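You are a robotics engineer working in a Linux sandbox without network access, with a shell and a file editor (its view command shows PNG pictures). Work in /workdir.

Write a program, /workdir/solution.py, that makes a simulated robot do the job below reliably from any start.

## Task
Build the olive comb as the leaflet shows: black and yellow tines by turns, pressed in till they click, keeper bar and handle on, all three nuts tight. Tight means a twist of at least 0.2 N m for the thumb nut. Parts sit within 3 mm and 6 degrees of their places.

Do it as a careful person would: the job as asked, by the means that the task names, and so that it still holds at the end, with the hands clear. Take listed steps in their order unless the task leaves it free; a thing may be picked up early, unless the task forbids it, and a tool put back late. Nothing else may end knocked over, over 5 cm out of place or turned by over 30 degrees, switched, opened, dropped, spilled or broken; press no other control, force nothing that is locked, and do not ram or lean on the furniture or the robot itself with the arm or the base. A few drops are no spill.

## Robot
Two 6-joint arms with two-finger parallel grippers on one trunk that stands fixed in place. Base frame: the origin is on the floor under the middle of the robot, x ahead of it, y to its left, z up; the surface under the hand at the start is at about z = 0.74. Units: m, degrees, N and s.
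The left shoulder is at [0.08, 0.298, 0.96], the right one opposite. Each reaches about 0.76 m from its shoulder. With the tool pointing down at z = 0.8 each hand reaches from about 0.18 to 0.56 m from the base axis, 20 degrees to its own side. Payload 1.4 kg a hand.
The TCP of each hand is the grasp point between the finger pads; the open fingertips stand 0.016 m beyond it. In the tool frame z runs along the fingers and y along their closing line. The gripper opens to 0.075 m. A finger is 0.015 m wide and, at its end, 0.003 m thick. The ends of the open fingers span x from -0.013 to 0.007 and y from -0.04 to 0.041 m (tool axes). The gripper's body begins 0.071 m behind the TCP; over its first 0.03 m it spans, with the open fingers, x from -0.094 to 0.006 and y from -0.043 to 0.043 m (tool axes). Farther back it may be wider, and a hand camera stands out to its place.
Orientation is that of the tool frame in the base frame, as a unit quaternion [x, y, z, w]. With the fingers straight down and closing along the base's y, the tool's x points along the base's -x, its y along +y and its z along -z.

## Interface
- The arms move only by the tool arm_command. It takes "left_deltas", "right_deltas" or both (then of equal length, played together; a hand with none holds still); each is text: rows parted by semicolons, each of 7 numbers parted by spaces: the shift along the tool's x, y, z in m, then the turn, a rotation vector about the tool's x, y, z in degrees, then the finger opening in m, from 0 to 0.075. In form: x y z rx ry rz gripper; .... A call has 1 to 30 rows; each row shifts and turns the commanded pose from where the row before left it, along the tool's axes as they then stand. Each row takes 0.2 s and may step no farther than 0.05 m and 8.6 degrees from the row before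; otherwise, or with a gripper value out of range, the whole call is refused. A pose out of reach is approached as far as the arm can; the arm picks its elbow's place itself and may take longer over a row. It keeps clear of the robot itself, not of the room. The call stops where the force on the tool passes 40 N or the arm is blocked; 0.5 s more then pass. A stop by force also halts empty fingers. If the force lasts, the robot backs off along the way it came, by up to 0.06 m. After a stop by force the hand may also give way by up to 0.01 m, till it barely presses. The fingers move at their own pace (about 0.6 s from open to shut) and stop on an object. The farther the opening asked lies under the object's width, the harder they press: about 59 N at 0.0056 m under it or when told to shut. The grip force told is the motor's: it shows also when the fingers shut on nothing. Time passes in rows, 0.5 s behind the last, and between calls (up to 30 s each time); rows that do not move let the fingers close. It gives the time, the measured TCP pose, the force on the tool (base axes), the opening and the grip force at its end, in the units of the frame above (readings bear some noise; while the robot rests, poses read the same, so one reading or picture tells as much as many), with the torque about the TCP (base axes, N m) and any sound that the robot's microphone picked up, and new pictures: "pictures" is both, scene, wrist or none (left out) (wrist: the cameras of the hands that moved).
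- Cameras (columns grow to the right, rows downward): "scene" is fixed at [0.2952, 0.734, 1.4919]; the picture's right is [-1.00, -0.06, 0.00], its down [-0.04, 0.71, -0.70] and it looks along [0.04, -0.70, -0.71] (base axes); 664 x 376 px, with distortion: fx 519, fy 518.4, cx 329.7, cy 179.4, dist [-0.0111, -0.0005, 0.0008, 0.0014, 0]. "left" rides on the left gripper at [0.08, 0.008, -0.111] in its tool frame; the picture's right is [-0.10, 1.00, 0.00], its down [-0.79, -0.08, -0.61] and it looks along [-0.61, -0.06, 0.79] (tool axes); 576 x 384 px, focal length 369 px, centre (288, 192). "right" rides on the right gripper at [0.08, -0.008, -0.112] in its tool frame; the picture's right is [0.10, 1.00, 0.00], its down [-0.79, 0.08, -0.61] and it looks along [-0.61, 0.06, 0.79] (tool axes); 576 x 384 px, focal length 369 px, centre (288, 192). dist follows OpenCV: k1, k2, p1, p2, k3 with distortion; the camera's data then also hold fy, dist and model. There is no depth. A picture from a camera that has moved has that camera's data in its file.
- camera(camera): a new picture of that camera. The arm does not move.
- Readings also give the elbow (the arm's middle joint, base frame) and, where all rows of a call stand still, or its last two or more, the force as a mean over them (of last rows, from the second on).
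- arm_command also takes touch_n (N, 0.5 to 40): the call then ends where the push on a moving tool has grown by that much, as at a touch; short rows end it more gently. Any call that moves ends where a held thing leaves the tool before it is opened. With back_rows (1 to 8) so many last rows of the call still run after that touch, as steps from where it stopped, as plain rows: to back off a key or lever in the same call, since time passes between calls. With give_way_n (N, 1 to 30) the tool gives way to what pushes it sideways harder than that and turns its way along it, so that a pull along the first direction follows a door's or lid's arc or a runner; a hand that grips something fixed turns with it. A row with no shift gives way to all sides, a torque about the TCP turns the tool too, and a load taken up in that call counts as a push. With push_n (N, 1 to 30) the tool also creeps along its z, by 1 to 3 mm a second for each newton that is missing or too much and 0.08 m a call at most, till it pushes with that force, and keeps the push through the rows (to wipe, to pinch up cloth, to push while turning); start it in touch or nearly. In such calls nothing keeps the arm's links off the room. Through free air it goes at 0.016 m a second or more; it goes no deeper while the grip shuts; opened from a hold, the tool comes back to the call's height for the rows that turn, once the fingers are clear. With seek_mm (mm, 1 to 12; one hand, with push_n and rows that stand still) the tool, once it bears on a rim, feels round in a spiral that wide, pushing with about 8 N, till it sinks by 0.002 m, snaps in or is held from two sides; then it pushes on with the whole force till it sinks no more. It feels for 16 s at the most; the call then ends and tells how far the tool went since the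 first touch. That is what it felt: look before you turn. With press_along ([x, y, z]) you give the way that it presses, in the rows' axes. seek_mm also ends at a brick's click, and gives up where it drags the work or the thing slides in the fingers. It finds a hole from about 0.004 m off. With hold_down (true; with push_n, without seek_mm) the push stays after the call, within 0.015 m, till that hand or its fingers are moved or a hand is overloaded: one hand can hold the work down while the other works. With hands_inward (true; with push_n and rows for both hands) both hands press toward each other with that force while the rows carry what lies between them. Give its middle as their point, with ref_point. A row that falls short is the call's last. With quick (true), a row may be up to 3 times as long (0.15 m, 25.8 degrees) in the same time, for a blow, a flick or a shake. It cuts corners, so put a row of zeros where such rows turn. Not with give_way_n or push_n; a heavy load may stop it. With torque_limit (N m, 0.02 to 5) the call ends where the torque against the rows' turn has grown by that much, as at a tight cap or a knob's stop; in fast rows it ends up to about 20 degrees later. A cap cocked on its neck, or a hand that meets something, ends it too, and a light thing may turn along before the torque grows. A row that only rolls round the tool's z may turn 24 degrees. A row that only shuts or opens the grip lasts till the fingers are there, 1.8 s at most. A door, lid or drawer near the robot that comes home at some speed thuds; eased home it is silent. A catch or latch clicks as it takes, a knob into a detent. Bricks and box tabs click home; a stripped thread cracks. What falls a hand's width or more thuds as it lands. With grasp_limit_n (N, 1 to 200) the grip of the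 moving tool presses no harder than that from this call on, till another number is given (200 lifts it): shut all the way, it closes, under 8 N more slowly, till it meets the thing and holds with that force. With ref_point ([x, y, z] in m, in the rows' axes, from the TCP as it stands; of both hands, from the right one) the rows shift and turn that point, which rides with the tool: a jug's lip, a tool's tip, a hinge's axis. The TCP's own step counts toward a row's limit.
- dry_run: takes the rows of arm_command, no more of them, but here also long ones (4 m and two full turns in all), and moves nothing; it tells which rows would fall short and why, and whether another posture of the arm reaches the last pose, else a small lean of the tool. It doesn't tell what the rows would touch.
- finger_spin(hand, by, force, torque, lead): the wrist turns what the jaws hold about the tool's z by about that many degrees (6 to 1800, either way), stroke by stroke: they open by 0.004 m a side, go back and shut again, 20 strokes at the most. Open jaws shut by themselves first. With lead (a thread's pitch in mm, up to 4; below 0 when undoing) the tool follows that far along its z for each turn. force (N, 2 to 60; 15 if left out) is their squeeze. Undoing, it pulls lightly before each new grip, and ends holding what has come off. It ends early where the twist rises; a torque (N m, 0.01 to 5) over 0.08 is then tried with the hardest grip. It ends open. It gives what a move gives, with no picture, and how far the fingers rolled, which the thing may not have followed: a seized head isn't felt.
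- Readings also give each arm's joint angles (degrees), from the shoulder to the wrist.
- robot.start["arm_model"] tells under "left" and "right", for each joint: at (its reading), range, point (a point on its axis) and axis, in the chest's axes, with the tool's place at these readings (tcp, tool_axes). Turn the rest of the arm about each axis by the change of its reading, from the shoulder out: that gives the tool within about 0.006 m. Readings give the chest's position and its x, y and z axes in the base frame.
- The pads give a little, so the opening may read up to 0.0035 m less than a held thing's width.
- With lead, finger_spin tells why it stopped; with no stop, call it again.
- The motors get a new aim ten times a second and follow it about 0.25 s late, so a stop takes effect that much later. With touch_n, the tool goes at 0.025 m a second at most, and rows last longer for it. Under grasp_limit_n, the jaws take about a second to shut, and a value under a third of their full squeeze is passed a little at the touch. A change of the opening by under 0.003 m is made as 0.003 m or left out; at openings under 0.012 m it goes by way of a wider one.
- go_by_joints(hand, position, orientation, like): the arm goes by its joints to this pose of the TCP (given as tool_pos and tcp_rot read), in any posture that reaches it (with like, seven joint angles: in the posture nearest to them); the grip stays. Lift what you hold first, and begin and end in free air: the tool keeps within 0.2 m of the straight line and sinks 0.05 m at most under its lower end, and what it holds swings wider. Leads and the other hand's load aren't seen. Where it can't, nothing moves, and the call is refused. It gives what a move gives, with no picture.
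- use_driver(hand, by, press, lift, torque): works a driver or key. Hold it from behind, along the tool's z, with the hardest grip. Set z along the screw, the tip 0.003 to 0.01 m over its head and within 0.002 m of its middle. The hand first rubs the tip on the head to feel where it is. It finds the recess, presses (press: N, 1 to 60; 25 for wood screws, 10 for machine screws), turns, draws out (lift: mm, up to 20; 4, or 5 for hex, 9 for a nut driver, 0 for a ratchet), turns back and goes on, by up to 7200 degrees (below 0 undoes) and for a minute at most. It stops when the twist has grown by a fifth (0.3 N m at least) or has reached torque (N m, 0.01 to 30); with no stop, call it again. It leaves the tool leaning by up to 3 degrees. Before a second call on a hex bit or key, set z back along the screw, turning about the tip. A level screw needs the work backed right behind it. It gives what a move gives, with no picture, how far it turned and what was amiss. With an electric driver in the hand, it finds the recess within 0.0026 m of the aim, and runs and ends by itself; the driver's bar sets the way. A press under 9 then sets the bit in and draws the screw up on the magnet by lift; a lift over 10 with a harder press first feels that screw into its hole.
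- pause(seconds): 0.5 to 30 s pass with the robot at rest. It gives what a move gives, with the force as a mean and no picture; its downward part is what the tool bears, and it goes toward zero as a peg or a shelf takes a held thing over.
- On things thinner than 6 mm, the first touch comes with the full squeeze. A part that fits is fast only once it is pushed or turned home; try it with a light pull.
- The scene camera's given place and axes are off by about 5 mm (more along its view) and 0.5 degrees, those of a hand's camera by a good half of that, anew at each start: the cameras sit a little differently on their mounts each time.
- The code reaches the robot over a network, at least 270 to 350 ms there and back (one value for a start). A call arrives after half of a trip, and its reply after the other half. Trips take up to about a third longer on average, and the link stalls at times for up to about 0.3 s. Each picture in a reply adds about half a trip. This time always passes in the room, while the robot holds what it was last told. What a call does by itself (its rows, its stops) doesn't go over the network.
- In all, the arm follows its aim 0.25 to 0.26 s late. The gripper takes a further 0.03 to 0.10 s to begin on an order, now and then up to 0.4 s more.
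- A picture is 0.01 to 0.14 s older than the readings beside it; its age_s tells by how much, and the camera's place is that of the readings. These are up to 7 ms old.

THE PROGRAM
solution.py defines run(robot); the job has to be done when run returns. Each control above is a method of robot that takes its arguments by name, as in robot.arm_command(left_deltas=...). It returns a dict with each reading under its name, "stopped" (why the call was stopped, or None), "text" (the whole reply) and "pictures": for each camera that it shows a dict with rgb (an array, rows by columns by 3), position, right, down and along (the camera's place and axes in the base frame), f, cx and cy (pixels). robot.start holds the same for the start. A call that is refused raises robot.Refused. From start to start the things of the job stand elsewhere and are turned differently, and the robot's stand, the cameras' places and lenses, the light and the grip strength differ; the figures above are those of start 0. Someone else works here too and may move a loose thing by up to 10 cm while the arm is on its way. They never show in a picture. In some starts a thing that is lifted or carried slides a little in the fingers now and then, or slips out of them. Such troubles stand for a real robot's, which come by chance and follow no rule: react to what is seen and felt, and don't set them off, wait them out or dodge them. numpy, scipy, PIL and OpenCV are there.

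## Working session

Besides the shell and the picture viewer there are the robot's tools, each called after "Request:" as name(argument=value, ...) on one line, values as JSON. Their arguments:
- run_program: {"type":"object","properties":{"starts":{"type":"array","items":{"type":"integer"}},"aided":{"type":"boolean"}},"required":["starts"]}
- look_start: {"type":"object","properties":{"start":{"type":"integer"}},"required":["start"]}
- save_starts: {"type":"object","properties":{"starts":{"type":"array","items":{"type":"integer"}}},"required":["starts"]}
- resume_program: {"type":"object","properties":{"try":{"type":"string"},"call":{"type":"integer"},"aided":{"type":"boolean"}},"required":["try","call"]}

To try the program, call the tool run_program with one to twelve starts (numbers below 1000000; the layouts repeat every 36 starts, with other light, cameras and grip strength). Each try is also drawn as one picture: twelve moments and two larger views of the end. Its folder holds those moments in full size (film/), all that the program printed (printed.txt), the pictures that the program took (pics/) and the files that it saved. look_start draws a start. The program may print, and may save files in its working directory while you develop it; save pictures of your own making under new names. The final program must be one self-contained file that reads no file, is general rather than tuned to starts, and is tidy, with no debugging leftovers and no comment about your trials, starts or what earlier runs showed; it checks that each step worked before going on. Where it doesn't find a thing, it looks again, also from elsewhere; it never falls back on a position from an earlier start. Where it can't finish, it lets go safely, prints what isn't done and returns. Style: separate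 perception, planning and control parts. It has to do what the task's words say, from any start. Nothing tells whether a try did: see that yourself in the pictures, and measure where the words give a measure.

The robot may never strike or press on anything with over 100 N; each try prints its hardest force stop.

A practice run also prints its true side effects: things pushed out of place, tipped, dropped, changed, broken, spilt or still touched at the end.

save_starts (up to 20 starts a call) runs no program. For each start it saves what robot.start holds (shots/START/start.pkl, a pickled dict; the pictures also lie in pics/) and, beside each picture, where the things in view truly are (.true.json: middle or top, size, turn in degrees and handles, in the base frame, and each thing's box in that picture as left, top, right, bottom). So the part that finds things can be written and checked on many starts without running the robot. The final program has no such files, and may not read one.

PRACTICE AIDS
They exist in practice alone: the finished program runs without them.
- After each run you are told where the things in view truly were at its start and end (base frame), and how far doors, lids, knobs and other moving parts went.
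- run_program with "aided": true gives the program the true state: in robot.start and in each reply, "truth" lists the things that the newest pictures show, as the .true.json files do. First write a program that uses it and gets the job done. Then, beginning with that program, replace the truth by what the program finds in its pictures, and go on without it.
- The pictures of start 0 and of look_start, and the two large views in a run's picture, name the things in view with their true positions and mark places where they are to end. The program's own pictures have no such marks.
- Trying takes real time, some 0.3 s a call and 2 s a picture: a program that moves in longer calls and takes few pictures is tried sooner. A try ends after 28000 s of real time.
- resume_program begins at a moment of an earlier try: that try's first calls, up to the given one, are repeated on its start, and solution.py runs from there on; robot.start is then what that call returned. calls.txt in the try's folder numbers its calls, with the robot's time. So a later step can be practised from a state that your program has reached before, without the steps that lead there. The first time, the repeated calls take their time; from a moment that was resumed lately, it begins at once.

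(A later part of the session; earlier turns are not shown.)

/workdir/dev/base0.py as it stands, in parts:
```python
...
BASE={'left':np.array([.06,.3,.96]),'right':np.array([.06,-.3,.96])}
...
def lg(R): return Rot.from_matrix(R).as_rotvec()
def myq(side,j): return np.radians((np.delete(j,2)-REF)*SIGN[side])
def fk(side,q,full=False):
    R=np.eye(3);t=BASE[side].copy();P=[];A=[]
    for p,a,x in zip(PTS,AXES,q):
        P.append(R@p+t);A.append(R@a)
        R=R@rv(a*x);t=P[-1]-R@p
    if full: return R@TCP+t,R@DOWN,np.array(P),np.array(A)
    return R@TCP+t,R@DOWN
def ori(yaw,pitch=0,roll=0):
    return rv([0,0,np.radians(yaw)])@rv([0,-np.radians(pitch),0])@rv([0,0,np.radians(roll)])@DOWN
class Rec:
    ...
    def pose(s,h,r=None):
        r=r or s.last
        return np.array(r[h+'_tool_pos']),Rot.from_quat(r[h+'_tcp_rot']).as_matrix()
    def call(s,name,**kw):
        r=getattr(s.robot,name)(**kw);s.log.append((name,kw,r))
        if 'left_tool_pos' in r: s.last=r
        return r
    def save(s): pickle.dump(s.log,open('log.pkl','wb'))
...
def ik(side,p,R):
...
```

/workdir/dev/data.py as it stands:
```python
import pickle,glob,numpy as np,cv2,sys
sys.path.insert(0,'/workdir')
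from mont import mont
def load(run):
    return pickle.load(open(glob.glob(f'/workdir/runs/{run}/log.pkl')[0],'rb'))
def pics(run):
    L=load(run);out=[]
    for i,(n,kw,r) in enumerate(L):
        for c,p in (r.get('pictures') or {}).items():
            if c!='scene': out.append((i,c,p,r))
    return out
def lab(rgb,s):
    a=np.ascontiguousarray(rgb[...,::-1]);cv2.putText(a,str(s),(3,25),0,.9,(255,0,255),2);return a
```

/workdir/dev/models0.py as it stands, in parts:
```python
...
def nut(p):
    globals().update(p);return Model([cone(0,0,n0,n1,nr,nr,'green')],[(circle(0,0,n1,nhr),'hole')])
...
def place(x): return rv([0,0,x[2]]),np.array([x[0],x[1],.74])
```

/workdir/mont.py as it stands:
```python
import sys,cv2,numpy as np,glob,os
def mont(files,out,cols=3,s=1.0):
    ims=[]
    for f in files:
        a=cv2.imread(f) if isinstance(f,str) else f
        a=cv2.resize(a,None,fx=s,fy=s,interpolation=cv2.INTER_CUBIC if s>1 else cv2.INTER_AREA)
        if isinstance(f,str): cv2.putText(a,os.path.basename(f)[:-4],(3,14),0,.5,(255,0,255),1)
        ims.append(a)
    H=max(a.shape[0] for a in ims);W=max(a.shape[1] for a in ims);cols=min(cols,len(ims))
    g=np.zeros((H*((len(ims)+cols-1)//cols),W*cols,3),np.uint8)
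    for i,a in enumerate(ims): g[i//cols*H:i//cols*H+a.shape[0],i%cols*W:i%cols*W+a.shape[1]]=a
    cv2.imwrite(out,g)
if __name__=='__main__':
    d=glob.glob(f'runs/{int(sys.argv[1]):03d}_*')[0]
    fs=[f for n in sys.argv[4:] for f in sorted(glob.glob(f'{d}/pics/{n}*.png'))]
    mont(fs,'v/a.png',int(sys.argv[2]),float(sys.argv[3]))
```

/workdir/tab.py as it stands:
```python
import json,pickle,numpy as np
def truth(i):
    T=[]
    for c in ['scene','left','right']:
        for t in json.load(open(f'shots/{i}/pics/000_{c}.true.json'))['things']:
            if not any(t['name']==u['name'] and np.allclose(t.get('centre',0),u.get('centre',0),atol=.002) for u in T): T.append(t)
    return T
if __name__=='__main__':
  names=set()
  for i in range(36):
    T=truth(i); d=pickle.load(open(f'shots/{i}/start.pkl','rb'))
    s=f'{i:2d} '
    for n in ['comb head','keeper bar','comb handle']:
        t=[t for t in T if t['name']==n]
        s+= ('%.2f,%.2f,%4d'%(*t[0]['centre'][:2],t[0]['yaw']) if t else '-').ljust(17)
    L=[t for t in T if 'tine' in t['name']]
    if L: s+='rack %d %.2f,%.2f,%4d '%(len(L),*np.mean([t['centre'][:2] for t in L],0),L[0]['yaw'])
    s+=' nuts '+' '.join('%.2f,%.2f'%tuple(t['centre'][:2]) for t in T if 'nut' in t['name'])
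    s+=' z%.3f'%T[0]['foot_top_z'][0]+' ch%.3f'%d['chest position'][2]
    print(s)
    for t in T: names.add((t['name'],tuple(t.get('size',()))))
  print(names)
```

View /workdir/v/a.png

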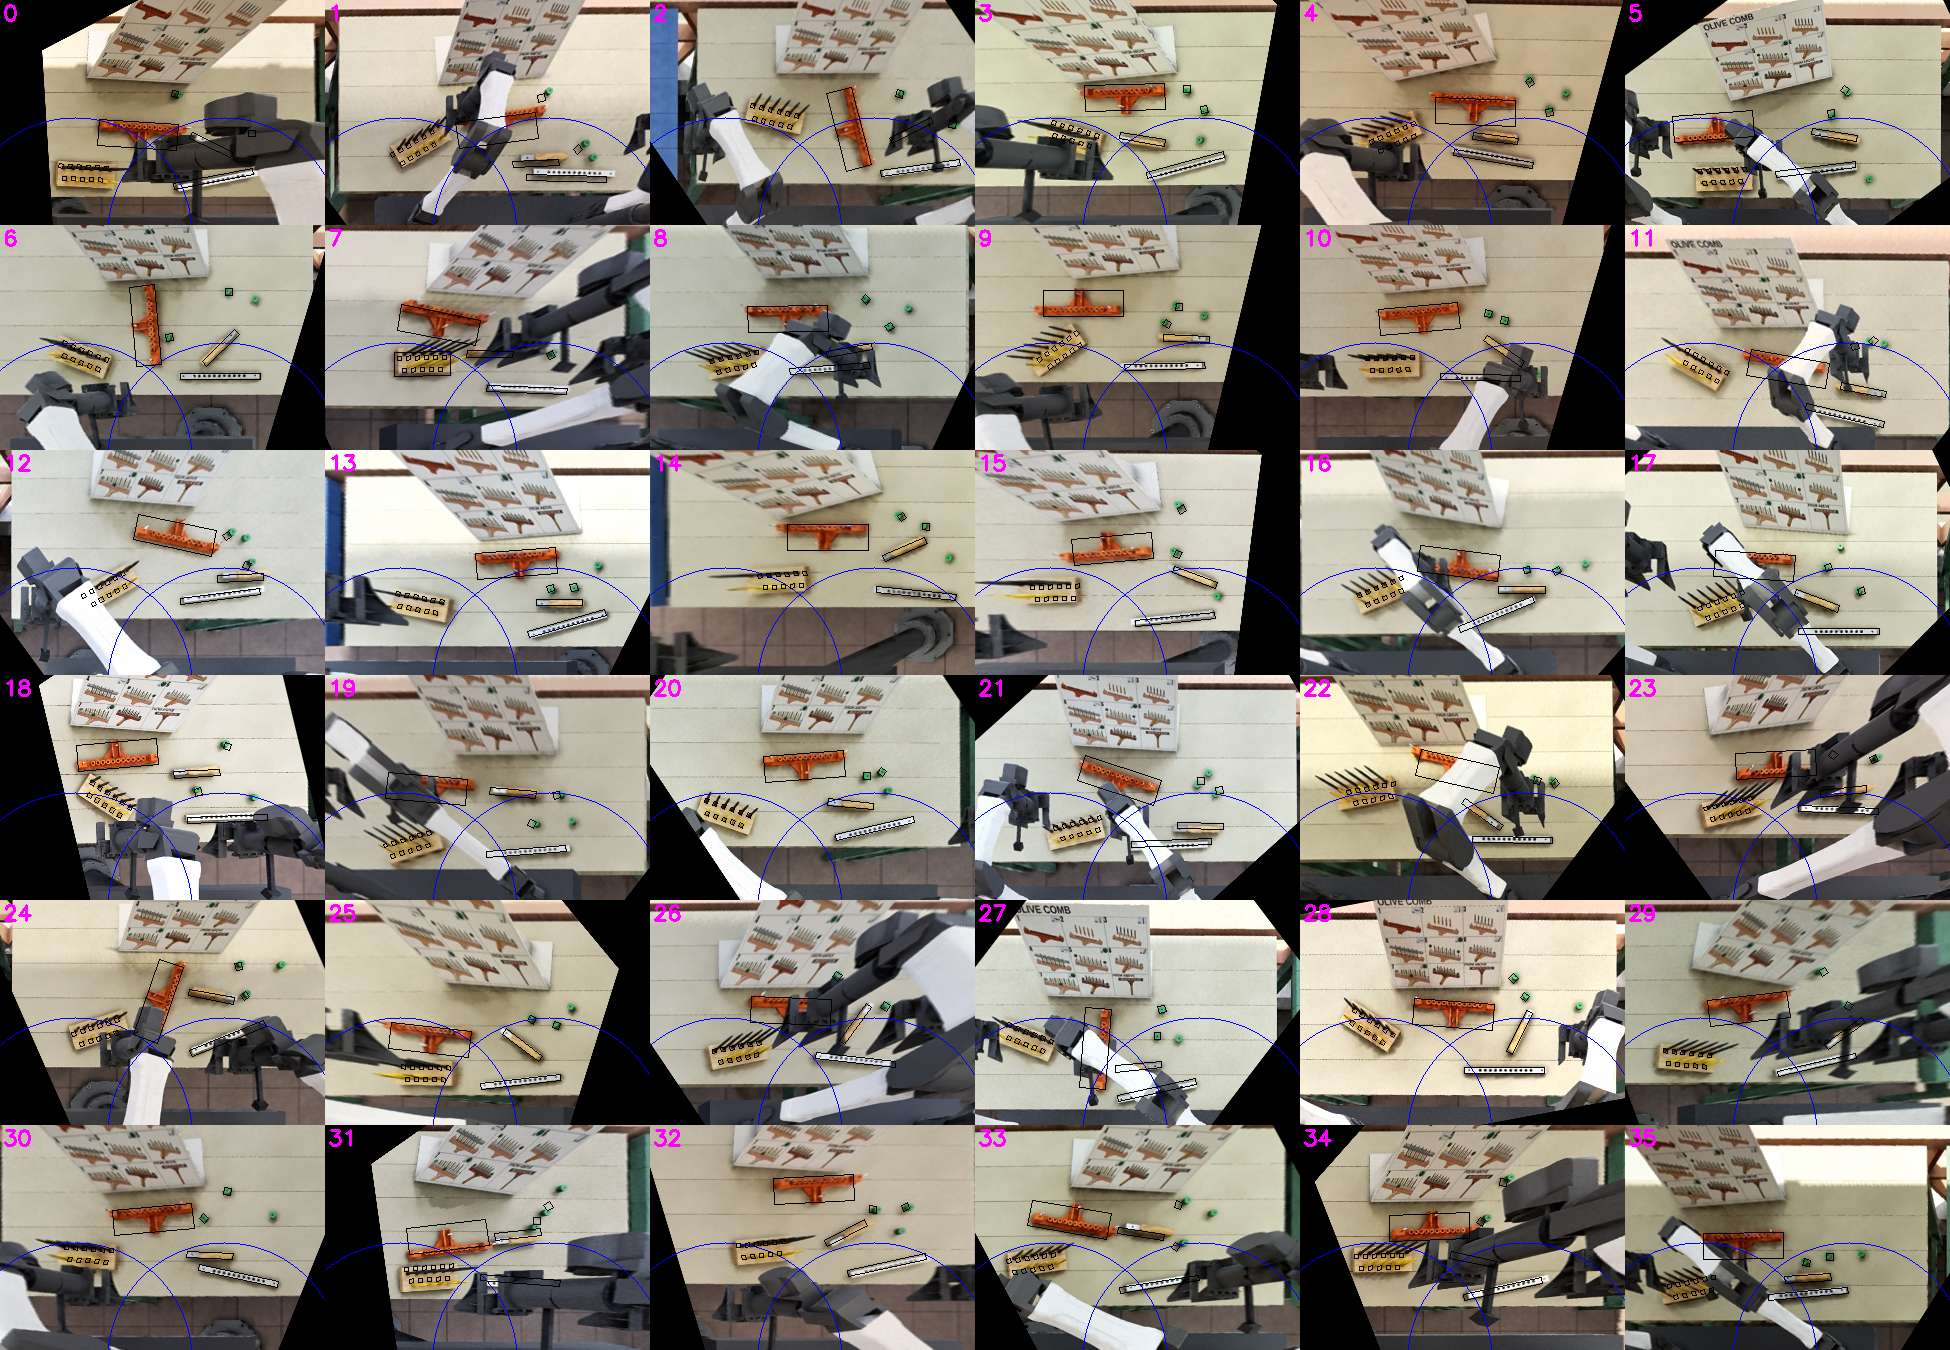

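```bash
cd /workdir
cat > dev/e3.py <<'E'
def run(robot):
    b=Rec(robot);rng=np.random.default_rng(1);out=[]
    import builtins,io,sys;sys.stdout=open('out.txt','w')
    Q={h:ik(h,*b.cmd[h]) for h in BASE}
    def seq(h,qs,g=None,**kw):
        if g is not None: b.g[h]=g
        rows=[];p0,R0=b.cmd[h]
        for q in qs:
            p,R=fk(h,q);rows.append([*(R0.T@(p-p0)),*np.degrees(lg(R0.T@R)),b.g[h]]);p0,R0=p,R
        t0=b.last['time']
        r=b.call('arm_command',**{h+'_deltas':'; '.join(' '.join('%.6f'%x for x in r) for r in rows)},**kw);b.cmd[h]=(p0,R0);Q[h]=qs[-1]
        pm,Rm=b.pose(h);return (pm-p0)*1e3,np.degrees(myq(h,r[h+'_joint angles'])-qs[-1]),round(r['time']-t0,1),r[h+'_contact_force']
    def line(h,q):
        n=int(min(30,max(3,abs(q-Q[h]).max()/.05)));return [Q[h]+(q-Q[h])*(i+1)/n for i in range(n)]
    try:
        for h,poses in [('right',[([.42,-.3,.85],ori(0,0)),([.58,-.2,.85],ori(10,30)),([.3,-.2,.85],ori(20,0))]),('left',[([.42,.3,.9],ori(0,0)),([.55,.2,.9],ori(-10,30))])]:
            for p,R in poses:
                q=ik(h,np.array(p),R);print(h,p,'arrive',*seq(h,line(h,q)))
                for s in (1,-1):
                    print(' from',s,*seq(h,[q+s*np.radians(a)*np.array([1,1,-1,1,1,1]) for a in (2,2,2,1.5,1,.6,.3,.1,0)]))
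                    print('   rest',*seq(h,[q,q]))
                    print('   dith',*seq(h,[q+s*(-1)**k*np.radians(a)*np.array([1,1,-1,1,1,1]) for k,a in enumerate(np.linspace(.8,0,16))]))
        seq('left',line('left',ik('left',np.array([.36,.03,.87]),ori(-45,0))),g=.01)
        for p,R in [([.33,-.03,.85],ori(45,35)),([.31,-.05,.88],ori(45,45)),([.36,-.06,.88],ori(75,40)),([.28,-.08,.93],ori(45,45))]:
            q=ik('right',np.array(p),R)
            if q is not None: seq('right',line('right',q),pictures='wrist');print(b.last['text'][:200])
    finally: b.save();sys.stdout.close();sys.stdout=sys.__stdout__
E
cat dev/base0.py dev/e3.py > solution.py
```

```text
(no output)
```

Request:
run_program(starts=[20])

```text
start 20: the program ran to its end; ended at 109 s after 40 calls; force stops 0; side effects: none; picture: runs/006_start20/film.png
truly, at the start (base frame, m): comb head middle [0.634, -0.019, 0.767], turned -86.0 degrees; keeper bar middle [0.387, -0.301, 0.746], turned -77.0 degrees; comb handle middle [0.483, -0.203, 0.753], turned -6.0 degrees; long tine middle [0.496, 0.373, 0.794], turned -109.0 degrees; long tine middle [0.484, 0.339, 0.794], turned -109.0 degrees; long tine middle [0.473, 0.305, 0.794], turned -109.0 degrees; long tine middle [0.461, 0.271, 0.794], turned -109.0 degrees; long tine middle [0.449, 0.237, 0.794], turned -109.0 degrees; long tine middle [0.438, 0.203, 0.794], turned -109.0 degrees; short tine middle [0.445, 0.371, 0.783], turned -109.0 degrees; short tine middle [0.433, 0.337, 0.783], turned -109.0 degrees; short tine middle [0.421, 0.303, 0.783], turned -109.0 degrees; short tine middle [0.41, 0.269, 0.783], turned -109.0 degrees; short tine middle [0.398, 0.235, 0.783], turned -109.0 degrees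; thumb nut middle [0.597, -0.267, 0.748], turned 1.0 degrees; thumb nut middle [0.613, -0.327, 0.748], turned 144.0 degrees
truly, at the end (base frame, m): comb head middle [0.634, -0.019, 0.767], turned -86.0 degrees; keeper bar middle [0.387, -0.301, 0.746], turned -77.0 degrees; long tine middle [0.496, 0.373, 0.794], turned -109.0 degrees; long tine middle [0.484, 0.339, 0.794], turned -109.0 degrees; long tine middle [0.473, 0.305, 0.794], turned -109.0 degrees; long tine middle [0.461, 0.271, 0.794], turned -109.0 degrees; long tine middle [0.449, 0.237, 0.794], turned -109.0 degrees; long tine middle [0.438, 0.203, 0.794], turned -109.0 degrees; short tine middle [0.445, 0.371, 0.783], turned -109.0 degrees; short tine middle [0.433, 0.337, 0.783], turned -109.0 degrees; short tine middle [0.421, 0.303, 0.783], turned -109.0 degrees; short tine middle [0.41, 0.269, 0.783], turned -109.0 degrees; short tine middle [0.398, 0.235, 0.783], turned -109.0 degrees; thumb nut middle [0.597, -0.267, 0.748], turned 1.0 degrees; tine board middle [0.444, 0.296, 0.748], turned -109.0 degrees
```

```bash
cd /workdir; cat runs/006*/out.txt | sed 's/\([0-9]\.[0-9][0-9]\)[0-9]*/\1/g; s/  */ /g' | grep -v '^left_'; python3 mont.py 6 2 1.3 '0[1-9]?_r'
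```

```text
right [0.42, -0.3, 0.85] arrive [-1.7 -0.8 -0.3] [ 0. -0.14 0.24 0.09 -0.3 0.1 ] 2.5 [-2.1, -0.1, 1.7]
 from 1 [-1.2 2.1 -2.6] [ 0.2 0.55 -0.15 0.19 0.3 -0. ] 2.6 [1.1, -0.1, -0.3]
 rest [-1.2 2.2 -2.6] [ 0.2 0.55 -0.15 0.19 0.4 -0. ] 1.2 [1.9, 0.4, -0.2]
 dith [-0.8 0.8 0. ] [ 0.1 -0.04 0.14 -0.00 -0.1 -0.1 ] 4.0 [-0.6, -0.1, 0.1]
 from -1 [-0.7 -1.3 1.4] [ 0. -0.54 0.44 -0.20 -0.5 -0.2 ] 2.6 [-2.9, -0.4, 0.0]
 rest [-0.7 -1.4 1.4] [ 0. -0.54 0.44 -0.20 -0.5 -0.2 ] 1.2 [-2.7, 0.6, -0.4]
 dith [-0.2 0.3 -0.3] [ 0. -0.04 0.14 -0.10 -0. -0. ] 4.0 [-6.6, -0.5, -1.7]
right [0.58, -0.2, 0.85] arrive [-2.5 1.5 3.2] [ 0.23 -0.50 0.08 0.71 -0.01 0.03] 2.4 [-11.1, -2.4, -0.6]
 from 1 [-2.2 1.4 -5.1] [ 0.23 0.69 -0.21 0.41 0.28 0.53] 2.6 [0.8, 0.9, -1.6]
 rest [-2.3 1.6 -5.2] [ 0.23 0.69 -0.21 0.41 0.18 0.43] 1.2 [0.8, 0.6, -0.2]
 dith [-0.8 -0.1 -1.1] [-0.06 -0.10 0.48 -0.38 0.18 0.03] 4.0 [-1.9, 0.6, 0.2]
 from -1 [-0. -1.9 3.5] [-0.16 -0.70 0.48 -0.18 -0.11 -0.16] 2.6 [0.8, 0.3, 1.9]
 rest [-0. -1.9 3.5] [-0.16 -0.70 0.48 -0.18 -0.11 -0.16] 1.2 [-1.1, -0.2, 0.4]
 dith [-0.8 -0.4 -1.2] [-0.06 -0.00 0.18 -0.08 -0.01 -0.06] 4.0 [2.6, 1.0, 0.5]
right [0.3, -0.2, 0.85] arrive [ 0.7 -0.2 0.1] [ 0.05 0.00 -0.01 -0.19 -0.1 0.24] 3.8 [5.1, 1.5, -0.8]
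 from 1 [-1.6 0.6 -0.8] [0.25 0.10 0.18 0.00 0.2 0.34] 2.6 [1.2, -0.6, -4.6]
 rest [-1.5 0.1 -1.1] [0.05 0.10 0.18 0.00 0.2 0.44] 1.2 [0.8, 0.2, -1.3]
 dith [-1.1 -0.8 0.4] [-0.14 -0.19 0.08 0.20 0.1 0.14] 4.0 [0.5, 0.2, -0.3]
 from -1 [ 0.3 -1.8 0. ] [-0.24 -0.19 0.28 -0.19 -0.3 -0.35] 2.6 [-1.6, -0.8, 0.0]
 rest [ 0.3 -1.8 0. ] [-0.24 -0.19 0.28 -0.19 -0.3 -0.35] 1.2 [-1.9, -0.4, 0.2]
 dith [-0.8 -0.7 -0.1] [-0.14 -0.09 0.18 0.00 0.1 0.14] 4.0 [-2.3, -0.5, 0.4]
left [0.42, 0.3, 0.9] arrive [-2.1 0.4 -0.2] [ 0.1 -0.20 0.33 0.06 -0.1 -0.3 ] 3.8 [-6.7, -0.3, -0.4]
 from 1 [-0.3 1. -1.8] [ 0.2 0.19 0.23 -0.23 0.1 0.1 ] 2.6 [3.2, -0.3, 0.8]
 rest [-0.4 1.1 -1.9] [ 0.2 0.19 0.23 -0.13 0.1 0.1 ] 1.2 [2.2, 1.0, 0.1]
 dith [-0.4 -1.2 -0.3] [-0.1 0.09 -0.06 0.16 -0.2 0. ] 4.0 [-3.6, 0.2, -0.9]
 from -1 [-0.2 -1.5 1. ] [-0.1 -0.40 0.33 -0.23 -0.3 -0.4 ] 2.6 [-2.1, 0.6, -1.1]
 rest [-0.1 -1.5 1. ] [-0.1 -0.40 0.33 -0.23 -0.3 -0.4 ] 1.2 [-2.3, 0.0, -0.6]
 dith [-0.5 -1. -0.6] [-0.1 -0.00 0.13 -0.13 -0.1 0. ] 4.0 [-1.3, -0.7, -0.2]
left [0.55, 0.2, 0.9] arrive [-2.7 -0.2 0.5] [-0.11 -0.39 0.50 0.07 0.05 -0.16] 2.8 [-4.2, 1.0, -0.2]
 from 1 [-0.9 0.5 -3.3] [-0.01 0.30 0.00 0.17 0.15 0.33] 2.6 [0.8, -0.5, -0.1]
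 rest [-0.9 0.5 -3.2] [-0.01 0.30 0.00 0.17 0.15 0.33] 1.2 [2.0, 0.4, 0.1]
 dith [-2. -0.2 -0.4] [-0.01 -0.19 0.40 0.07 -0.04 -0.06] 4.0 [-1.9, 0.3, -0.5]
 from -1 [-1.4 -2.2 1.6] [-0.21 -0.49 0.40 -0.12 -0.24 -0.36] 2.6 [-3.4, 1.7, 0.1]
 rest [-1.4 -2.2 1.6] [-0.21 -0.49 0.40 -0.12 -0.24 -0.36] 1.2 [-1.7, 0.8, 0.2]
 dith [-0.8 -1.1 -1. ] [-0.01 0.00 0.10 0.07 -0.24 0.03] 4.0 [-3.2, 1.0, -1.3]
time: 99.7
time: 101.7
time: 105.1
time: 108.5
```

View /workdir/v/a.png

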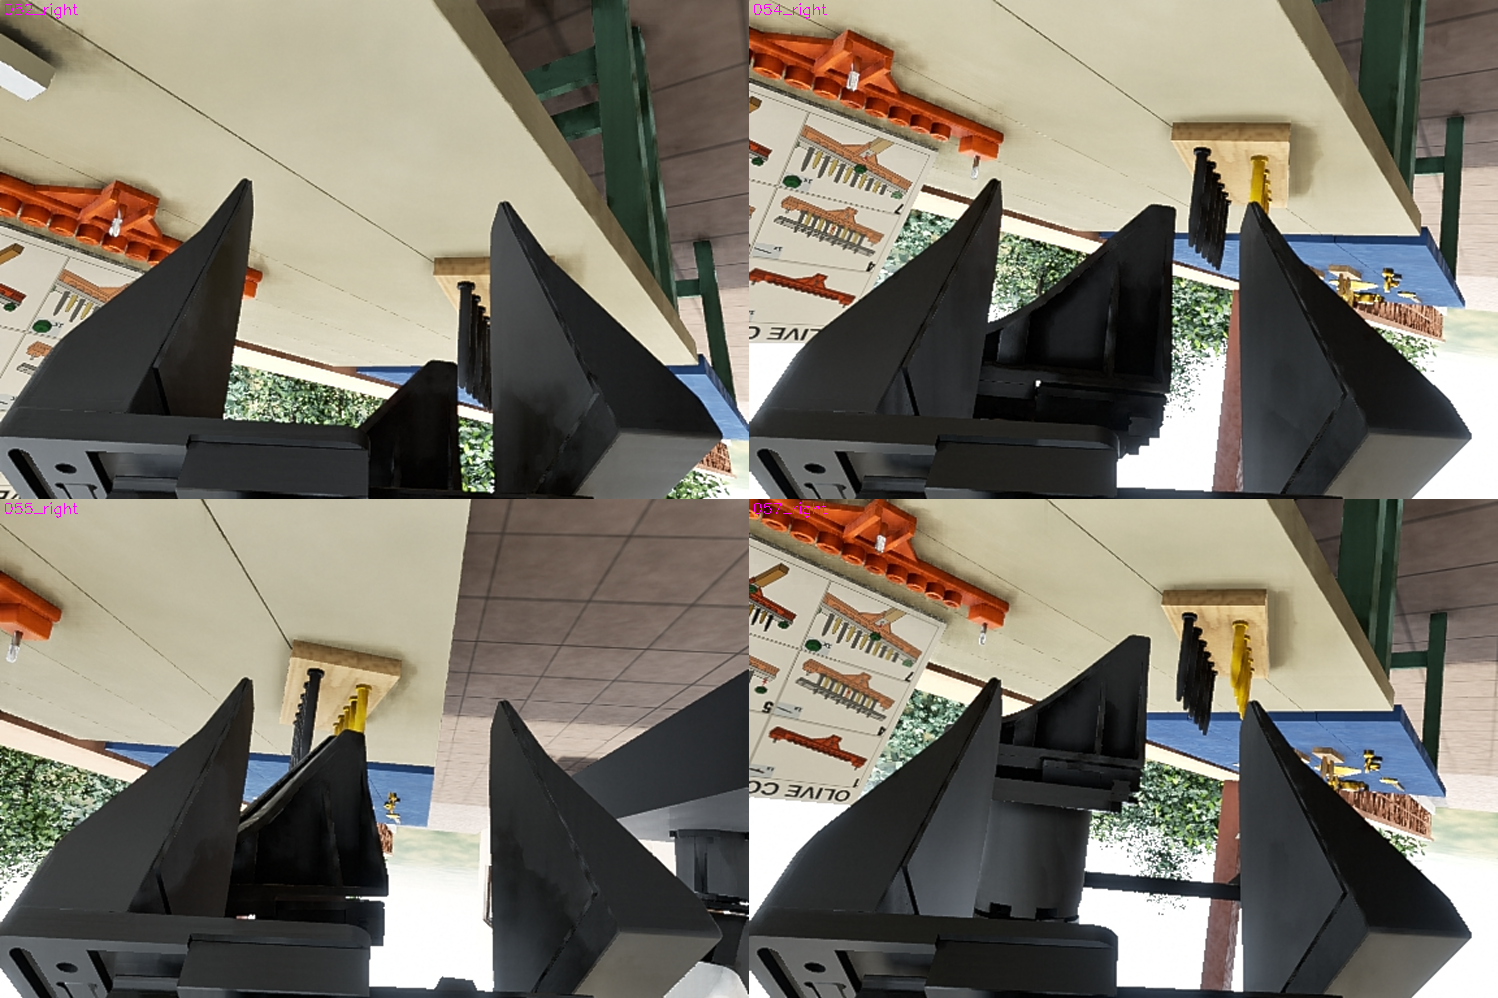

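```bash
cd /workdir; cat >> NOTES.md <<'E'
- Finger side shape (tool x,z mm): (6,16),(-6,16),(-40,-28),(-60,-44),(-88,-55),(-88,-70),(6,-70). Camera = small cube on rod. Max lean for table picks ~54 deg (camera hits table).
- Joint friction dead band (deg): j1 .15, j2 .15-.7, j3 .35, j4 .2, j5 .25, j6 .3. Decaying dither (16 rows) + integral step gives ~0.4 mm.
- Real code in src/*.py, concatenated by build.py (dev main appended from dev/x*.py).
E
mkdir -p src; cat > src/a_geometry.py <<'E'
"""Build the olive comb: yellow tines, black tines, keeper bar, two nuts, handle, last nut.

The file has five parts.
  Models      poses, the arm's kinematics and the shapes of the parts
  Perception  fits the shapes to the pictures, and calibrates the arms as it does so
  Planning    grasps, places on the table and collision-free paths
  Control     rows for the arms, with the joints' friction taken out
  Job         the leaflet's steps, each of them checked
Poses are 4 x 4 matrices. Lengths are metres, but the drawings of the shapes are in millimetres.
"""
import copy
import functools
import itertools
from dataclasses import dataclass

import cv2
import numpy as np
from scipy.ndimage import gaussian_filter1d
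from scipy.spatial.transform import Rotation

MM = 1e-3
DEG = np.pi / 180
TABLE_Z = 0.74
SIDES = ("left", "right")
OTHER = {"left": "right", "right": "left"}


class Trouble(Exception):
    """A step did not work out."""


# =============================================================================================
# Models: poses
# =============================================================================================

def pose(rotation=np.eye(3), position=(0, 0, 0)):
    out = np.eye(4)
    out[:3, :3], out[:3, 3] = rotation, position
    return out


def shift(x=0.0, y=0.0, z=0.0):
    return pose(position=(x, y, z))


def turn(x=0.0, y=0.0, z=0.0):
    """The pose that a rotation vector stands for."""
    return pose(cv2.Rodrigues(np.array([x, y, z], float))[0])


def nudge(six):
    """The pose of a shift and a rotation vector."""
    return shift(*six[:3]) @ turn(*six[3:])


def rotation_vector(frame):
    return Rotation.from_matrix(frame[..., :3, :3]).as_rotvec()


def inverse(frame):
    return np.linalg.inv(frame)


def apply(frame, points):
    """Points (n x 3) as one pose, or each of a stack of poses, moves them."""
    return points @ np.swapaxes(frame[..., :3, :3], -1, -2) + frame[..., None, :3, 3]


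def length(vectors):
    return np.linalg.norm(vectors, axis=-1)


def unit(vectors):
    return vectors / np.maximum(length(vectors), 1e-12)[..., None]


def wrap(angle, period=2 * np.pi):
    return (angle + period / 2) % period - period / 2


def on_table(x, y, yaw):
    """One pose, or a stack of poses, flat on the table."""
    x, y, yaw = np.broadcast_arrays(x, y, yaw)
    out = np.zeros(x.shape + (4, 4)) + shift(z=TABLE_Z)
    out[..., 0, 0] = out[..., 1, 1] = np.cos(yaw)
    out[..., 1, 0], out[..., 0, 1] = np.sin(yaw), -np.sin(yaw)
    out[..., 0, 3], out[..., 1, 3] = x, y
    return out


def yaw_of(frame):
    return np.arctan2(frame[..., 1, 0], frame[..., 0, 0])


def tilt_of(frame):
    return np.arccos(np.clip(frame[..., 2, 2], -1, 1))


def between(start, end, shares):
    """Poses along the straight way from one pose to another."""
    spin = rotation_vector(inverse(start) @ end)
    way = end[:3, 3] - start[:3, 3]
    return np.array([shift(*(way * s)) @ start @ turn(*(spin * s)) for s in shares])


def hinge_twists(points, axes):
    """The twists (6 x n: velocity at the origin, spin) of unit turns about lines."""
    return np.c_[np.cross(points, axes), axes].T


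def frame_twists(frame):
    """The twists (6 x 6) of unit shifts along, and unit turns about, a frame's axes."""
    shifts = np.vstack([frame[:3, :3], np.zeros((3, 3))])
    return np.hstack([shifts, hinge_twists(frame[:3, 3], frame[:3, :3].T)])


def from_axes(axes, position):
    """The pose with the proper rotation that is nearest to three rounded axes."""
    u, _, vt = np.linalg.svd(np.transpose(axes))
    return pose(u @ vt, position)


# =============================================================================================
# Models: the arm
# =============================================================================================

ARM_BASE = {"left": shift(0.06, 0.3, 0.96), "right": shift(0.06, -0.3, 0.96)}
READING_SIGNS = {"left": np.array([-1, 1, 1, 1, 1, 1]), "right": np.array([1, 1, 1, 1, -1, -1])}
READING_ZEROS = np.array([0, 0, 90, 90, 90, 0])
JOINT_LOW = np.array([-120, -60, -88, -178, -88, -118]) * DEG
JOINT_HIGH = np.array([120, 118, 85, -2, 88, 118]) * DEG
JOINT_AXES = np.array([[0, 0, 1], [0, 1, 0], [0, 1, 0], [0, 1, 0], [1, 0, 0], [0, 0, 1.0]])
LINKS = np.array([[0, 0, 0], [20, 0, 0], [0, 0, 264], [245, 0, 60], [0, 0, -74], [0, 0, 0]]) * MM
FINGERS_DOWN = turn(y=np.pi)
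WRIST_TO_TOOL = FINGERS_DOWN @ shift(0.044, 0, 0.1663)
CAMERA_MOUNT = {
    "left": from_axes([[-0.0974, 0.9953, 0], [-0.7872, -0.077, -0.6119], [-0.609, -0.0597, 0.791]],
                      (0.0802, 0.0081, -0.1118)),
    "right": from_axes([[0.0974, 0.9953, 0], [-0.7872, 0.077, -0.6119], [-0.609, 0.0597, 0.791]],
                       (0.0802, -0.0081, -0.1118)),
}


def link_frames(joints):
    """The frames after each joint, and then the tool's, from the arm's base."""
    frames = [np.eye(4)]
    for link, axis, angle in zip(LINKS, JOINT_AXES, joints):
        frames.append(frames[-1] @ pose(cv2.Rodrigues(axis * angle)[0], link))
    return np.array(frames[1:] + [frames[-1] @ WRIST_TO_TOOL])


def joint_twists(frames):
    axes = np.einsum("nij,nj->ni", frames[:6, :3, :3], JOINT_AXES)
    return hinge_twists(frames[:6, :3, 3], axes)


def solve_joints(tools):
    """Joint angles for tool poses (from the arm's base), and the reach that is left over."""
    wrist = tools @ inverse(WRIST_TO_TOOL)
    x, y, z = np.moveaxis(wrist[..., :3, 3], -1, 0)
    swing = np.arctan2(y, x)
    rest = on_table(0, 0, -swing)[..., :3, :3] @ wrist[..., :3, :3]
    pitch = np.arctan2(rest[..., 0, 2], rest[..., 2, 2])
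    sway = -np.arcsin(np.clip(rest[..., 1, 2], -1, 1))
    roll = np.arctan2(rest[..., 1, 0], rest[..., 1, 1])
    ahead = np.hypot(x, y) - LINKS[1, 0] - LINKS[4, 2] * np.sin(pitch)
    up = z - LINKS[4, 2] * np.cos(pitch)
    upper, fore, span = length(LINKS[2]), length(LINKS[3]), np.hypot(ahead, up)
    bend = np.arccos(np.clip((span**2 - upper**2 - fore**2) / (2 * upper * fore), -1, 1))
    shoulder = np.arctan2(ahead, up) - np.arctan2(fore * np.sin(bend), upper + fore * np.cos(bend))
    elbow = bend - np.arctan2(LINKS[3, 0], LINKS[3, 2])
    joints = np.stack([swing, shoulder, elbow, pitch - shoulder - elbow, sway, roll], -1)
    return joints, upper + fore - span


def sag_loads(joints):
    """Roughly the torques (N m) of the arm's own weight on shoulder and elbow."""
    shoulder, elbow = joints[..., 1], joints[..., 2]
    on_elbow = 4.2 * np.cos(shoulder + elbow - 0.24)
    return np.stack([7.2 * np.sin(shoulder) + on_elbow, on_elbow], -1)


def leaning(heading, lean, cant=0.0):
    """The tool's orientation when it points down, and ahead by `lean` towards `heading`.

    The closing line stays level, unless `cant` turns the tool about its own x axis.
    """
    return turn(z=heading) @ turn(y=-lean) @ FINGERS_DOWN @ turn(x=cant)


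E
cat > src/b_shapes.py <<'E'
# =============================================================================================
# Models: the shapes of the parts
# =============================================================================================

ORANGE, GREEN, YELLOW, BLACK, METAL, WOOD, BRIGHT, DARK, CREASE = range(9)
PLAIN = -1                      # hides what lies behind it, but its own edges are not used

SOCKET_TOP = 24 * MM
SOCKET_X = np.arange(-5, 6) * 20 * MM
RACK_TOP = 16 * MM
TINE_PEG = 11 * MM              # a tine's origin is under its collar, above the peg
TINE_HEIGHT = {BLACK: 88 * MM, YELLOW: 66 * MM}
RACK_SLOTS = {BLACK: [shift((i - 2.5) * 36 * MM, 24 * MM, RACK_TOP) for i in range(6)],
              YELLOW: [shift((i - 2) * 36 * MM, -24 * MM, RACK_TOP) for i in range(5)]}
BAR_SEAT = shift(z=28 * MM)
HANDLE_HOLE = 68 * MM           # from the handle's middle, along its y
HANDLE_SEAT = shift(y=-62 * MM - HANDLE_HOLE)
NUT_HEIGHT = 17 * MM


@dataclass(frozen=True)
class Stud:
    """A stud in the head's frame: its place, its top and the face that its nut bears on."""
    x: float
    y: float
    top: float
    seat: float


BAR_STUDS = (Stud(143 * MM, 0, 53 * MM, 40 * MM), Stud(-143 * MM, 0, 53 * MM, 40 * MM))
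HANDLE_STUD = Stud(0, -62 * MM, 31.5 * MM, 19 * MM)


class Solid:
    """A convex body between two polygons that have as many corners."""

    def __init__(self, low, high, look):
        low, high = np.array(low, float) * MM, np.array(high, float) * MM
        n = len(low)
        this = np.arange(n)
        after = (this + 1) % n
        self.look = look
        self.corners = np.vstack([low, high])
        self.middle = self.corners.mean(0)
        normals = np.vstack([np.cross(high[after] - low, high - low[after]),
                             np.cross(low, low[after]).sum(0), np.cross(high, high[after]).sum(0)])
        faces = np.vstack([(low + low[after] + high + high[after]) / 4, low.mean(0), high.mean(0)])
        self.normals = unit(normals) * np.sign(((faces - self.middle) * normals).sum(1))[:, None]
        self.offsets = (self.normals * faces).sum(1)
        self.starts = np.vstack([low, low, high])
        self.ends = np.vstack([high, low[after], high[after]])
        self.face_a = self.normals[np.tile(this, 3)]
        self.face_b = self.normals[np.r_[(this - 1) % n, [n] * n, [n + 1] * n]]


class Loop:
    """A closed line on a face; `look` says how its inside differs from its outside."""

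    def __init__(self, points, look, facing=1):
        self.look = look
        self.starts = np.array(points, float) * MM
        self.ends = np.roll(self.starts, -1, 0)
        self.middle = self.starts.mean(0)
        self.face_a = np.tile([0.0, 0.0, facing], (len(self.starts), 1))
        self.face_b = -self.face_a


class Shape:
    """Solids and loops, and probes: points that should (+) or should not (-) show a colour."""

    def __init__(self, solids, loops=(), probes=()):
        parts = [*solids, *loops]
        counts = [len(part.starts) for part in parts]
        self.solids = solids
        self.probes = [(np.array(points, float) * MM, look, w) for points, look, w in probes]
        self.starts = np.vstack([part.starts for part in parts])
        self.ends = np.vstack([part.ends for part in parts])
        self.face_a = np.vstack([part.face_a for part in parts])
        self.face_b = np.vstack([part.face_b for part in parts])
        self.middles = np.repeat([part.middle for part in parts], counts, 0)
        self.looks = np.repeat([part.look for part in parts], counts)
        self.is_loop = np.repeat([isinstance(part, Loop) for part in parts], counts)
        self.corners = np.vstack([solid.corners for solid in solids])
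        self.normals = np.vstack([solid.normals for solid in solids])
        self.offsets = np.concatenate([solid.offsets for solid in solids])
        self.first_faces = np.cumsum([0] + [len(solid.offsets) for solid in solids[:-1]])
        self.solid_looks = np.array([solid.look for solid in solids])
        self.centre = (self.corners.min(0) + self.corners.max(0)) / 2
        self.radius = length(self.corners - self.centre).max()

    @functools.cached_property
    def cloud(self):
        """Points along all edges, a few millimetres apart."""
        points = np.vstack([np.linspace(a, b, int(length(b - a) / (5 * MM)) + 2)
                            for a, b in zip(self.starts, self.ends)])
        return points[np.unique(np.floor(points / (4 * MM)), axis=0, return_index=True)[1]]

    def distance(self, points):
        """How far points lie outside the shape, at least; below zero inside it."""
        beyond = points @ self.normals.T - self.offsets
        return np.maximum.reduceat(beyond, self.first_faces, -1).min(-1)

    def cast(self, eye, points):
        """The share of the way from the eye to each point at which it meets the shape, and the
        look of what it meets."""
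        shares, looks = np.full(len(points), np.inf), np.full(len(points), PLAIN)
        near = length(np.cross(unit(points - eye), self.centre - eye)) < self.radius
        if near.any():
            slope = (points[near] - eye) @ self.normals.T + 1e-15
            crossing = (self.offsets - self.normals @ eye) / slope
            enter = np.maximum.reduceat(np.where(slope < 0, crossing, 0), self.first_faces, 1)
            leave = np.minimum.reduceat(np.where(slope > 0, crossing, 9), self.first_faces, 1)
            enter[enter >= leave] = np.inf
            shares[near], looks[near] = enter.min(1), self.solid_looks[enter.argmin(1)]
        return shares, looks

    def outline(self, eye, spacing):
        """Points on silhouettes and facing loops, an angle apart: places, outward ways, edges."""
        sight = eye - self.starts
        front_a, front_b = (sight * self.face_a).sum(1) > 0, (sight * self.face_b).sum(1) > 0
        edges = np.flatnonzero((front_a != front_b) & (self.looks != PLAIN)
                               & (front_a | ~self.is_loop))
        angles = length(unit(sight[edges]) - unit(eye - self.ends[edges]))
        passed = np.r_[0, np.cumsum(angles)]
        marks = np.arange(spacing / 2, passed[-1], spacing)
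        index = np.searchsorted(passed, marks) - 1
        edges, share = edges[index], (marks - passed[index]) / angles[index]
        along = self.ends[edges] - self.starts[edges]
        points = self.starts[edges] + share[:, None] * along
        outward = unit(np.cross(along, points - eye))
        outward *= np.sign(((points - self.middles[edges]) * outward).sum(1))[:, None]
        return points, outward, edges


def level(corners, z):
    return [(x, y, z) for x, y in corners]


def rectangle(x0, x1, y0, y1, z):
    return level([(x0, y0), (x1, y0), (x1, y1), (x0, y1)], z)


def circle(x, y, z, radius):
    angles = np.arange(12) * 30 * DEG
    radius = radius * 1.015         # as wide, on average, as the true circle
    return level(zip(x + radius * np.cos(angles), y + radius * np.sin(angles)), z)


def box(x0, x1, y0, y1, z0, z1, look=PLAIN):
    return Solid(rectangle(x0, x1, y0, y1, z0), rectangle(x0, x1, y0, y1, z1), look)


def cone(x, y, z0, z1, r0, r1, look=PLAIN):
    return Solid(circle(x, y, z0, r0), circle(x, y, z1, r1), look)


def grid(xs, ys, zs):
    return list(itertools.product(xs, ys, zs))


def head_shape():
    """The origin is on the table under the middle socket; the neck points along -y."""
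    web = [(-50.6, -17), (50.6, -17), (16, -60), (-16, -60)]
    solids = [box(-159.3, 159.3, -17, 17, 0.8, 11.2, ORANGE),
              box(-16, 16, -85.8, -17, 0.8, 7, ORANGE),
              Solid(level(web, 0.8), level(web, 5.7), ORANGE)]
    loops = []
    for s in (1, -1):
        solids += [box(s * 127.4, s * 158.5, -12.4, 12.4, 11, 27.7, ORANGE),
                   box(s * 11, s * 16, -85.8, -17, 7, 16, ORANGE)]
        loops += [Loop(rectangle(s * 127.4, s * 158.5, -12.4, 12.4, 27.7), CREASE),
                  Loop(rectangle(s * 11, s * 16, -85.8, -19, 16), CREASE)]
    for stud in (*BAR_STUDS, HANDLE_STUD):
        solids.append(cone(stud.x / MM, stud.y / MM, 7, stud.top / MM, 3, 3))
    for x in SOCKET_X / MM:
        solids.append(cone(x, 0, 11, 24, 9.1, 9.1, ORANGE))
        loops += [Loop(circle(x, 0, 24, 9.1), CREASE), Loop(circle(x, 0, 22.4, 4.1), DARK)]
    along = np.linspace(-150, 150, 11)
    inside = grid(along, (-9, 9), [8]) + grid((-11, 11), (-30, -45, -60, -76), [7])
    around = (grid(along, [36], [8]) + grid((-150, -110, -70, 70, 110, 150), [-36], [8])
              + grid((-178, 178), (-9, 9), [8]) + grid((-34, 34), [-76], [7]))
    return Shape(solids, loops, [(inside, ORANGE, 1), (around, ORANGE, -1)])


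def rack_shape():
    inside = grid(np.linspace(-100, 100, 6), (-38, 0, 38), [16])
    around = grid((-90, -30, 30, 90), (-68, 68), [8]) + grid((-130, 130), (-30, 0, 30), [8])
    return Shape([box(-112, 112, -48, 48, 0, 16)],
                 [Loop(rectangle(-112.1, 112.1, -48.1, 48.1, 16), CREASE)],
                 [(inside, WOOD, 1), (around, WOOD, -1)])


def tine_shape(colour):
    top = TINE_HEIGHT[colour] / MM
    solids = [cone(0, 0, -TINE_PEG / MM, 0, 3.8, 3.8, colour), cone(0, 0, 0, 4.3, 7.6, 7.6, colour),
              cone(0, 0, 4.3, top - 22, 4.7, 4.7, colour),
              cone(0, 0, top - 22, top, 4.7, 2.3, colour)]
    return Shape(solids, [], [(grid([0], [0], np.linspace(3, top - 10, 6)), colour, 0.25)])


def bar_shape():
    holes = [(x, 6) for x in SOCKET_X / MM] + [(stud.x / MM, 3.7) for stud in BAR_STUDS]
    loops = [Loop(rectangle(-160, 160, -12, 12, 12), BRIGHT)]
    loops += [Loop(circle(x, 0, 12, radius), DARK) for x, radius in holes]
    inside = (grid((-154, -132, -116, 116, 132, 154), (-5, 5), [12])
              + grid(range(-90, 91, 20), (-7, 7), [12]))
    around = grid(np.linspace(-150, 150, 9), (-28, 28), [8]) + grid((-172, 172), (-6, 0, 6), [10])
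    return Shape([box(-160, 160, -12, 12, 0, 12)], loops,
                 [(inside, METAL, 1), (around, METAL, -1)])


def handle_shape():
    section = [(-8.5, 0), (8.5, 0), (12.5, 4), (12.5, 22), (8.5, 26), (-8.5, 26), (-12.5, 22),
               (-12.5, 4)]
    grip = Solid([(x, -90.2, z) for x, z in section], [(x, 36.5, z) for x, z in section], WOOD)
    loops = [Loop(rectangle(-10, 10, 26, 92, 19.1), BRIGHT),
             Loop(circle(0, HANDLE_HOLE / MM, 19.1, 3.55), DARK)]
    along = np.linspace(-82, 28, 6)
    around = grid((-29, 29), along, [13]) + grid((-5, 5), (-110, 56), [13])
    return Shape([grip, box(-10, 10, 36, 92, 7, 19.1)], loops,
                 [(grid((-5, 5), along, [13]), WOOD, 0.7), (around, WOOD, -0.9),
                  (grid((-4, 4), (48, 58, 82), [19]), METAL, 0.3),
                  (grid((-24, 24), (58, 82), [13]), METAL, -0.3)])


def nut_shape():
    return Shape([cone(0, 0, 0, 4.7, 6, 6), cone(0, 0, 4.7, 17, 13.1, 13.1, GREEN)],
                 [Loop(circle(0, 0, 17, 3.1), DARK)],
                 [(circle(0, 0, 12, 8), GREEN, 1), (circle(0, 0, 11, 25), GREEN, -2)])


@functools.lru_cache(maxsize=None)
def hand_shape(gap_mm):
    """Fingers, gripper body, wrist motor and camera, in the tool's frame."""
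    solids = [box(-94, 6, -43, 43, -101, -70), cone(-44, 0, -175, -101, 34, 34),
              box(66, 94, -22, 22, -128, -96), box(-10, 70, -12, 12, -122, -108)]
    sections = [(16, -6.5, 3), (-12, -28, 7.5), (-40, -54, 19), (-56, -88, 25), (-70, -88, 28)]
    for s in (1, -1):
        rings = [rectangle(back, 6.3, s * gap_mm / 2, s * (gap_mm / 2 + thick), z)
                 for z, back, thick in sections]
        solids += [Solid(a, b, PLAIN) for a, b in zip(rings, rings[1:])]
    return Shape(solids)


# A finger's outline as its own camera sees it, from the outer flank over the tip to the back edge;
# y counts from the pad.
FINGER_OUTLINE = np.array([[6.47, 24.6, -54], [6.08, 7.47, -11.91], [6.2, 2.55, 15.32],
                           [4.77, 0.26, 15.9], [-7.64, -0.37, 12.4], [-47.34, 1.99, -32.43]]) * MM

TINES = {f"{word} tine {i + 1}": colour for word, colour in (("yellow", YELLOW), ("black", BLACK))
         for i in range(len(RACK_SLOTS[colour]))}
NUTS = ("nut 1", "nut 2", "nut 3")
SHAPES = {"head": head_shape(), "rack": rack_shape(), "bar": bar_shape(), "handle": handle_shape(),
          **{name: nut_shape() for name in NUTS},
          **{name: tine_shape(colour) for name, colour in TINES.items()}}


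E
cat > src/c_perception.py <<'E'
# =============================================================================================
# Perception: pictures
# =============================================================================================

def ramp(values, low, high):
    return np.clip((values - low) / (high - low), 0, 1)


def sample(image, pixels):
    """The image at a two-dimensional array of pixel places."""
    pixels = pixels.astype(np.float32)
    return cv2.remap(image, pixels[..., 0], pixels[..., 1], cv2.INTER_LINEAR,
                     borderMode=cv2.BORDER_REPLICATE)


class View:
    """One picture, with a map for each look and a mask of what the camera's own hand hides."""

    def __init__(self, camera, picture):
        self.camera = camera
        self.focal = np.array([picture["f"], picture.get("fy", picture["f"])])
        self.centre = np.array([picture["cx"], picture["cy"]]) - 0.5
        rgb = np.asarray(picture["rgb"], np.float32)
        if picture.get("dist") is not None:
            lens = np.c_[np.diag([*self.focal, 1])[:, :2], [*self.centre, 1]]
            rgb = cv2.undistort(rgb, lens, np.asarray(picture["dist"], float))
        self.rgb = cv2.GaussianBlur(rgb, (0, 0), 0.6)
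        self.hidden = np.zeros(rgb.shape[:2], np.uint8)
        self.colour = self.maps = None

    def pixels(self, points):
        """Where points, given in the camera's frame, show."""
        return points[..., :2] / np.maximum(points[..., 2:], 1e-3) * self.focal + self.centre

    def lookup(self, image, pixels, outside=0):
        """The image at the nearest pixels, and `outside` near and beyond its rim."""
        size = np.array(image.shape[1::-1])
        inside = ((pixels > 2) & (pixels < size - 3)).all(-1)
        index = np.clip(pixels + 0.5, 0, size - 1).astype(int)
        return np.where(inside, image[index[..., 1], index[..., 0]], outside)

    def shows(self, pixels):
        return self.lookup(self.hidden, pixels, 1) == 0

    def hide_fingers(self, mount, gap):
        outline = np.vstack([[0.006, 0.033, -0.075], FINGER_OUTLINE, [-0.075, 0.002, -0.065]])
        mask = np.zeros_like(self.hidden)
        for s in (1, -1):
            finger = apply(inverse(mount), (outline + [0, gap / 2, 0]) * [1, s, 1])
            cv2.fillPoly(mask, [self.pixels(finger).round().astype(np.int32)], 1)
        mask[int(0.78 * len(mask)):] = 1
        self.hidden = cv2.dilate(mask, np.ones((7, 7), np.uint8))

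    def classify(self, eye):
        """Balance the colours on the table's top, and work out the map of each look."""
        spots = np.array(grid(np.arange(0.3, 0.75, 0.01), np.arange(-0.55, 0.45, 0.01), [TABLE_Z]))
        pixels = self.pixels(apply(inverse(eye), spots))
        pixels = pixels[self.shows(pixels)].astype(int)
        seen = self.rgb[pixels[:, 1], pixels[:, 0]]
        if len(seen) < 100:
            seen = self.rgb[::6, ::6].reshape(-1, 3)
        pale = (seen.max(1) > 85) & (seen.max(1) < 248) & (seen.min(1) > 0.5 * seen.max(1))
        self.colour = self.rgb / np.maximum(np.median(seen[pale] if pale.any() else seen, 0), 1)
        red, green, blue = cv2.split(self.colour)
        total, top = red + green + blue + 0.15, self.colour.max(2)
        redness, yellowness = (red - green) / total, (green - blue) / total
        self.maps = {
            ORANGE: ramp(redness, 0.08, 0.28),
            GREEN: ramp(-redness, 0.03, 0.17),
            YELLOW: ramp(yellowness, 0.14, 0.3) * ramp(redness, 0.2, 0.12),
            BLACK: ramp(top, 0.75, 0.3),
            METAL: ramp(-yellowness, 0.01, 0.04) * ramp(top, 0.6, 0.85),
            WOOD: ramp(redness + yellowness, 0.02, 0.12) * ramp(redness, 0.22, 0.14),
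            BRIGHT: ramp(blue, 0, 2),
            DARK: ramp(top, 1.5, 0),
            CREASE: total / 3,
        }

    def find_edges(self, pixels, normals, looks, reach):
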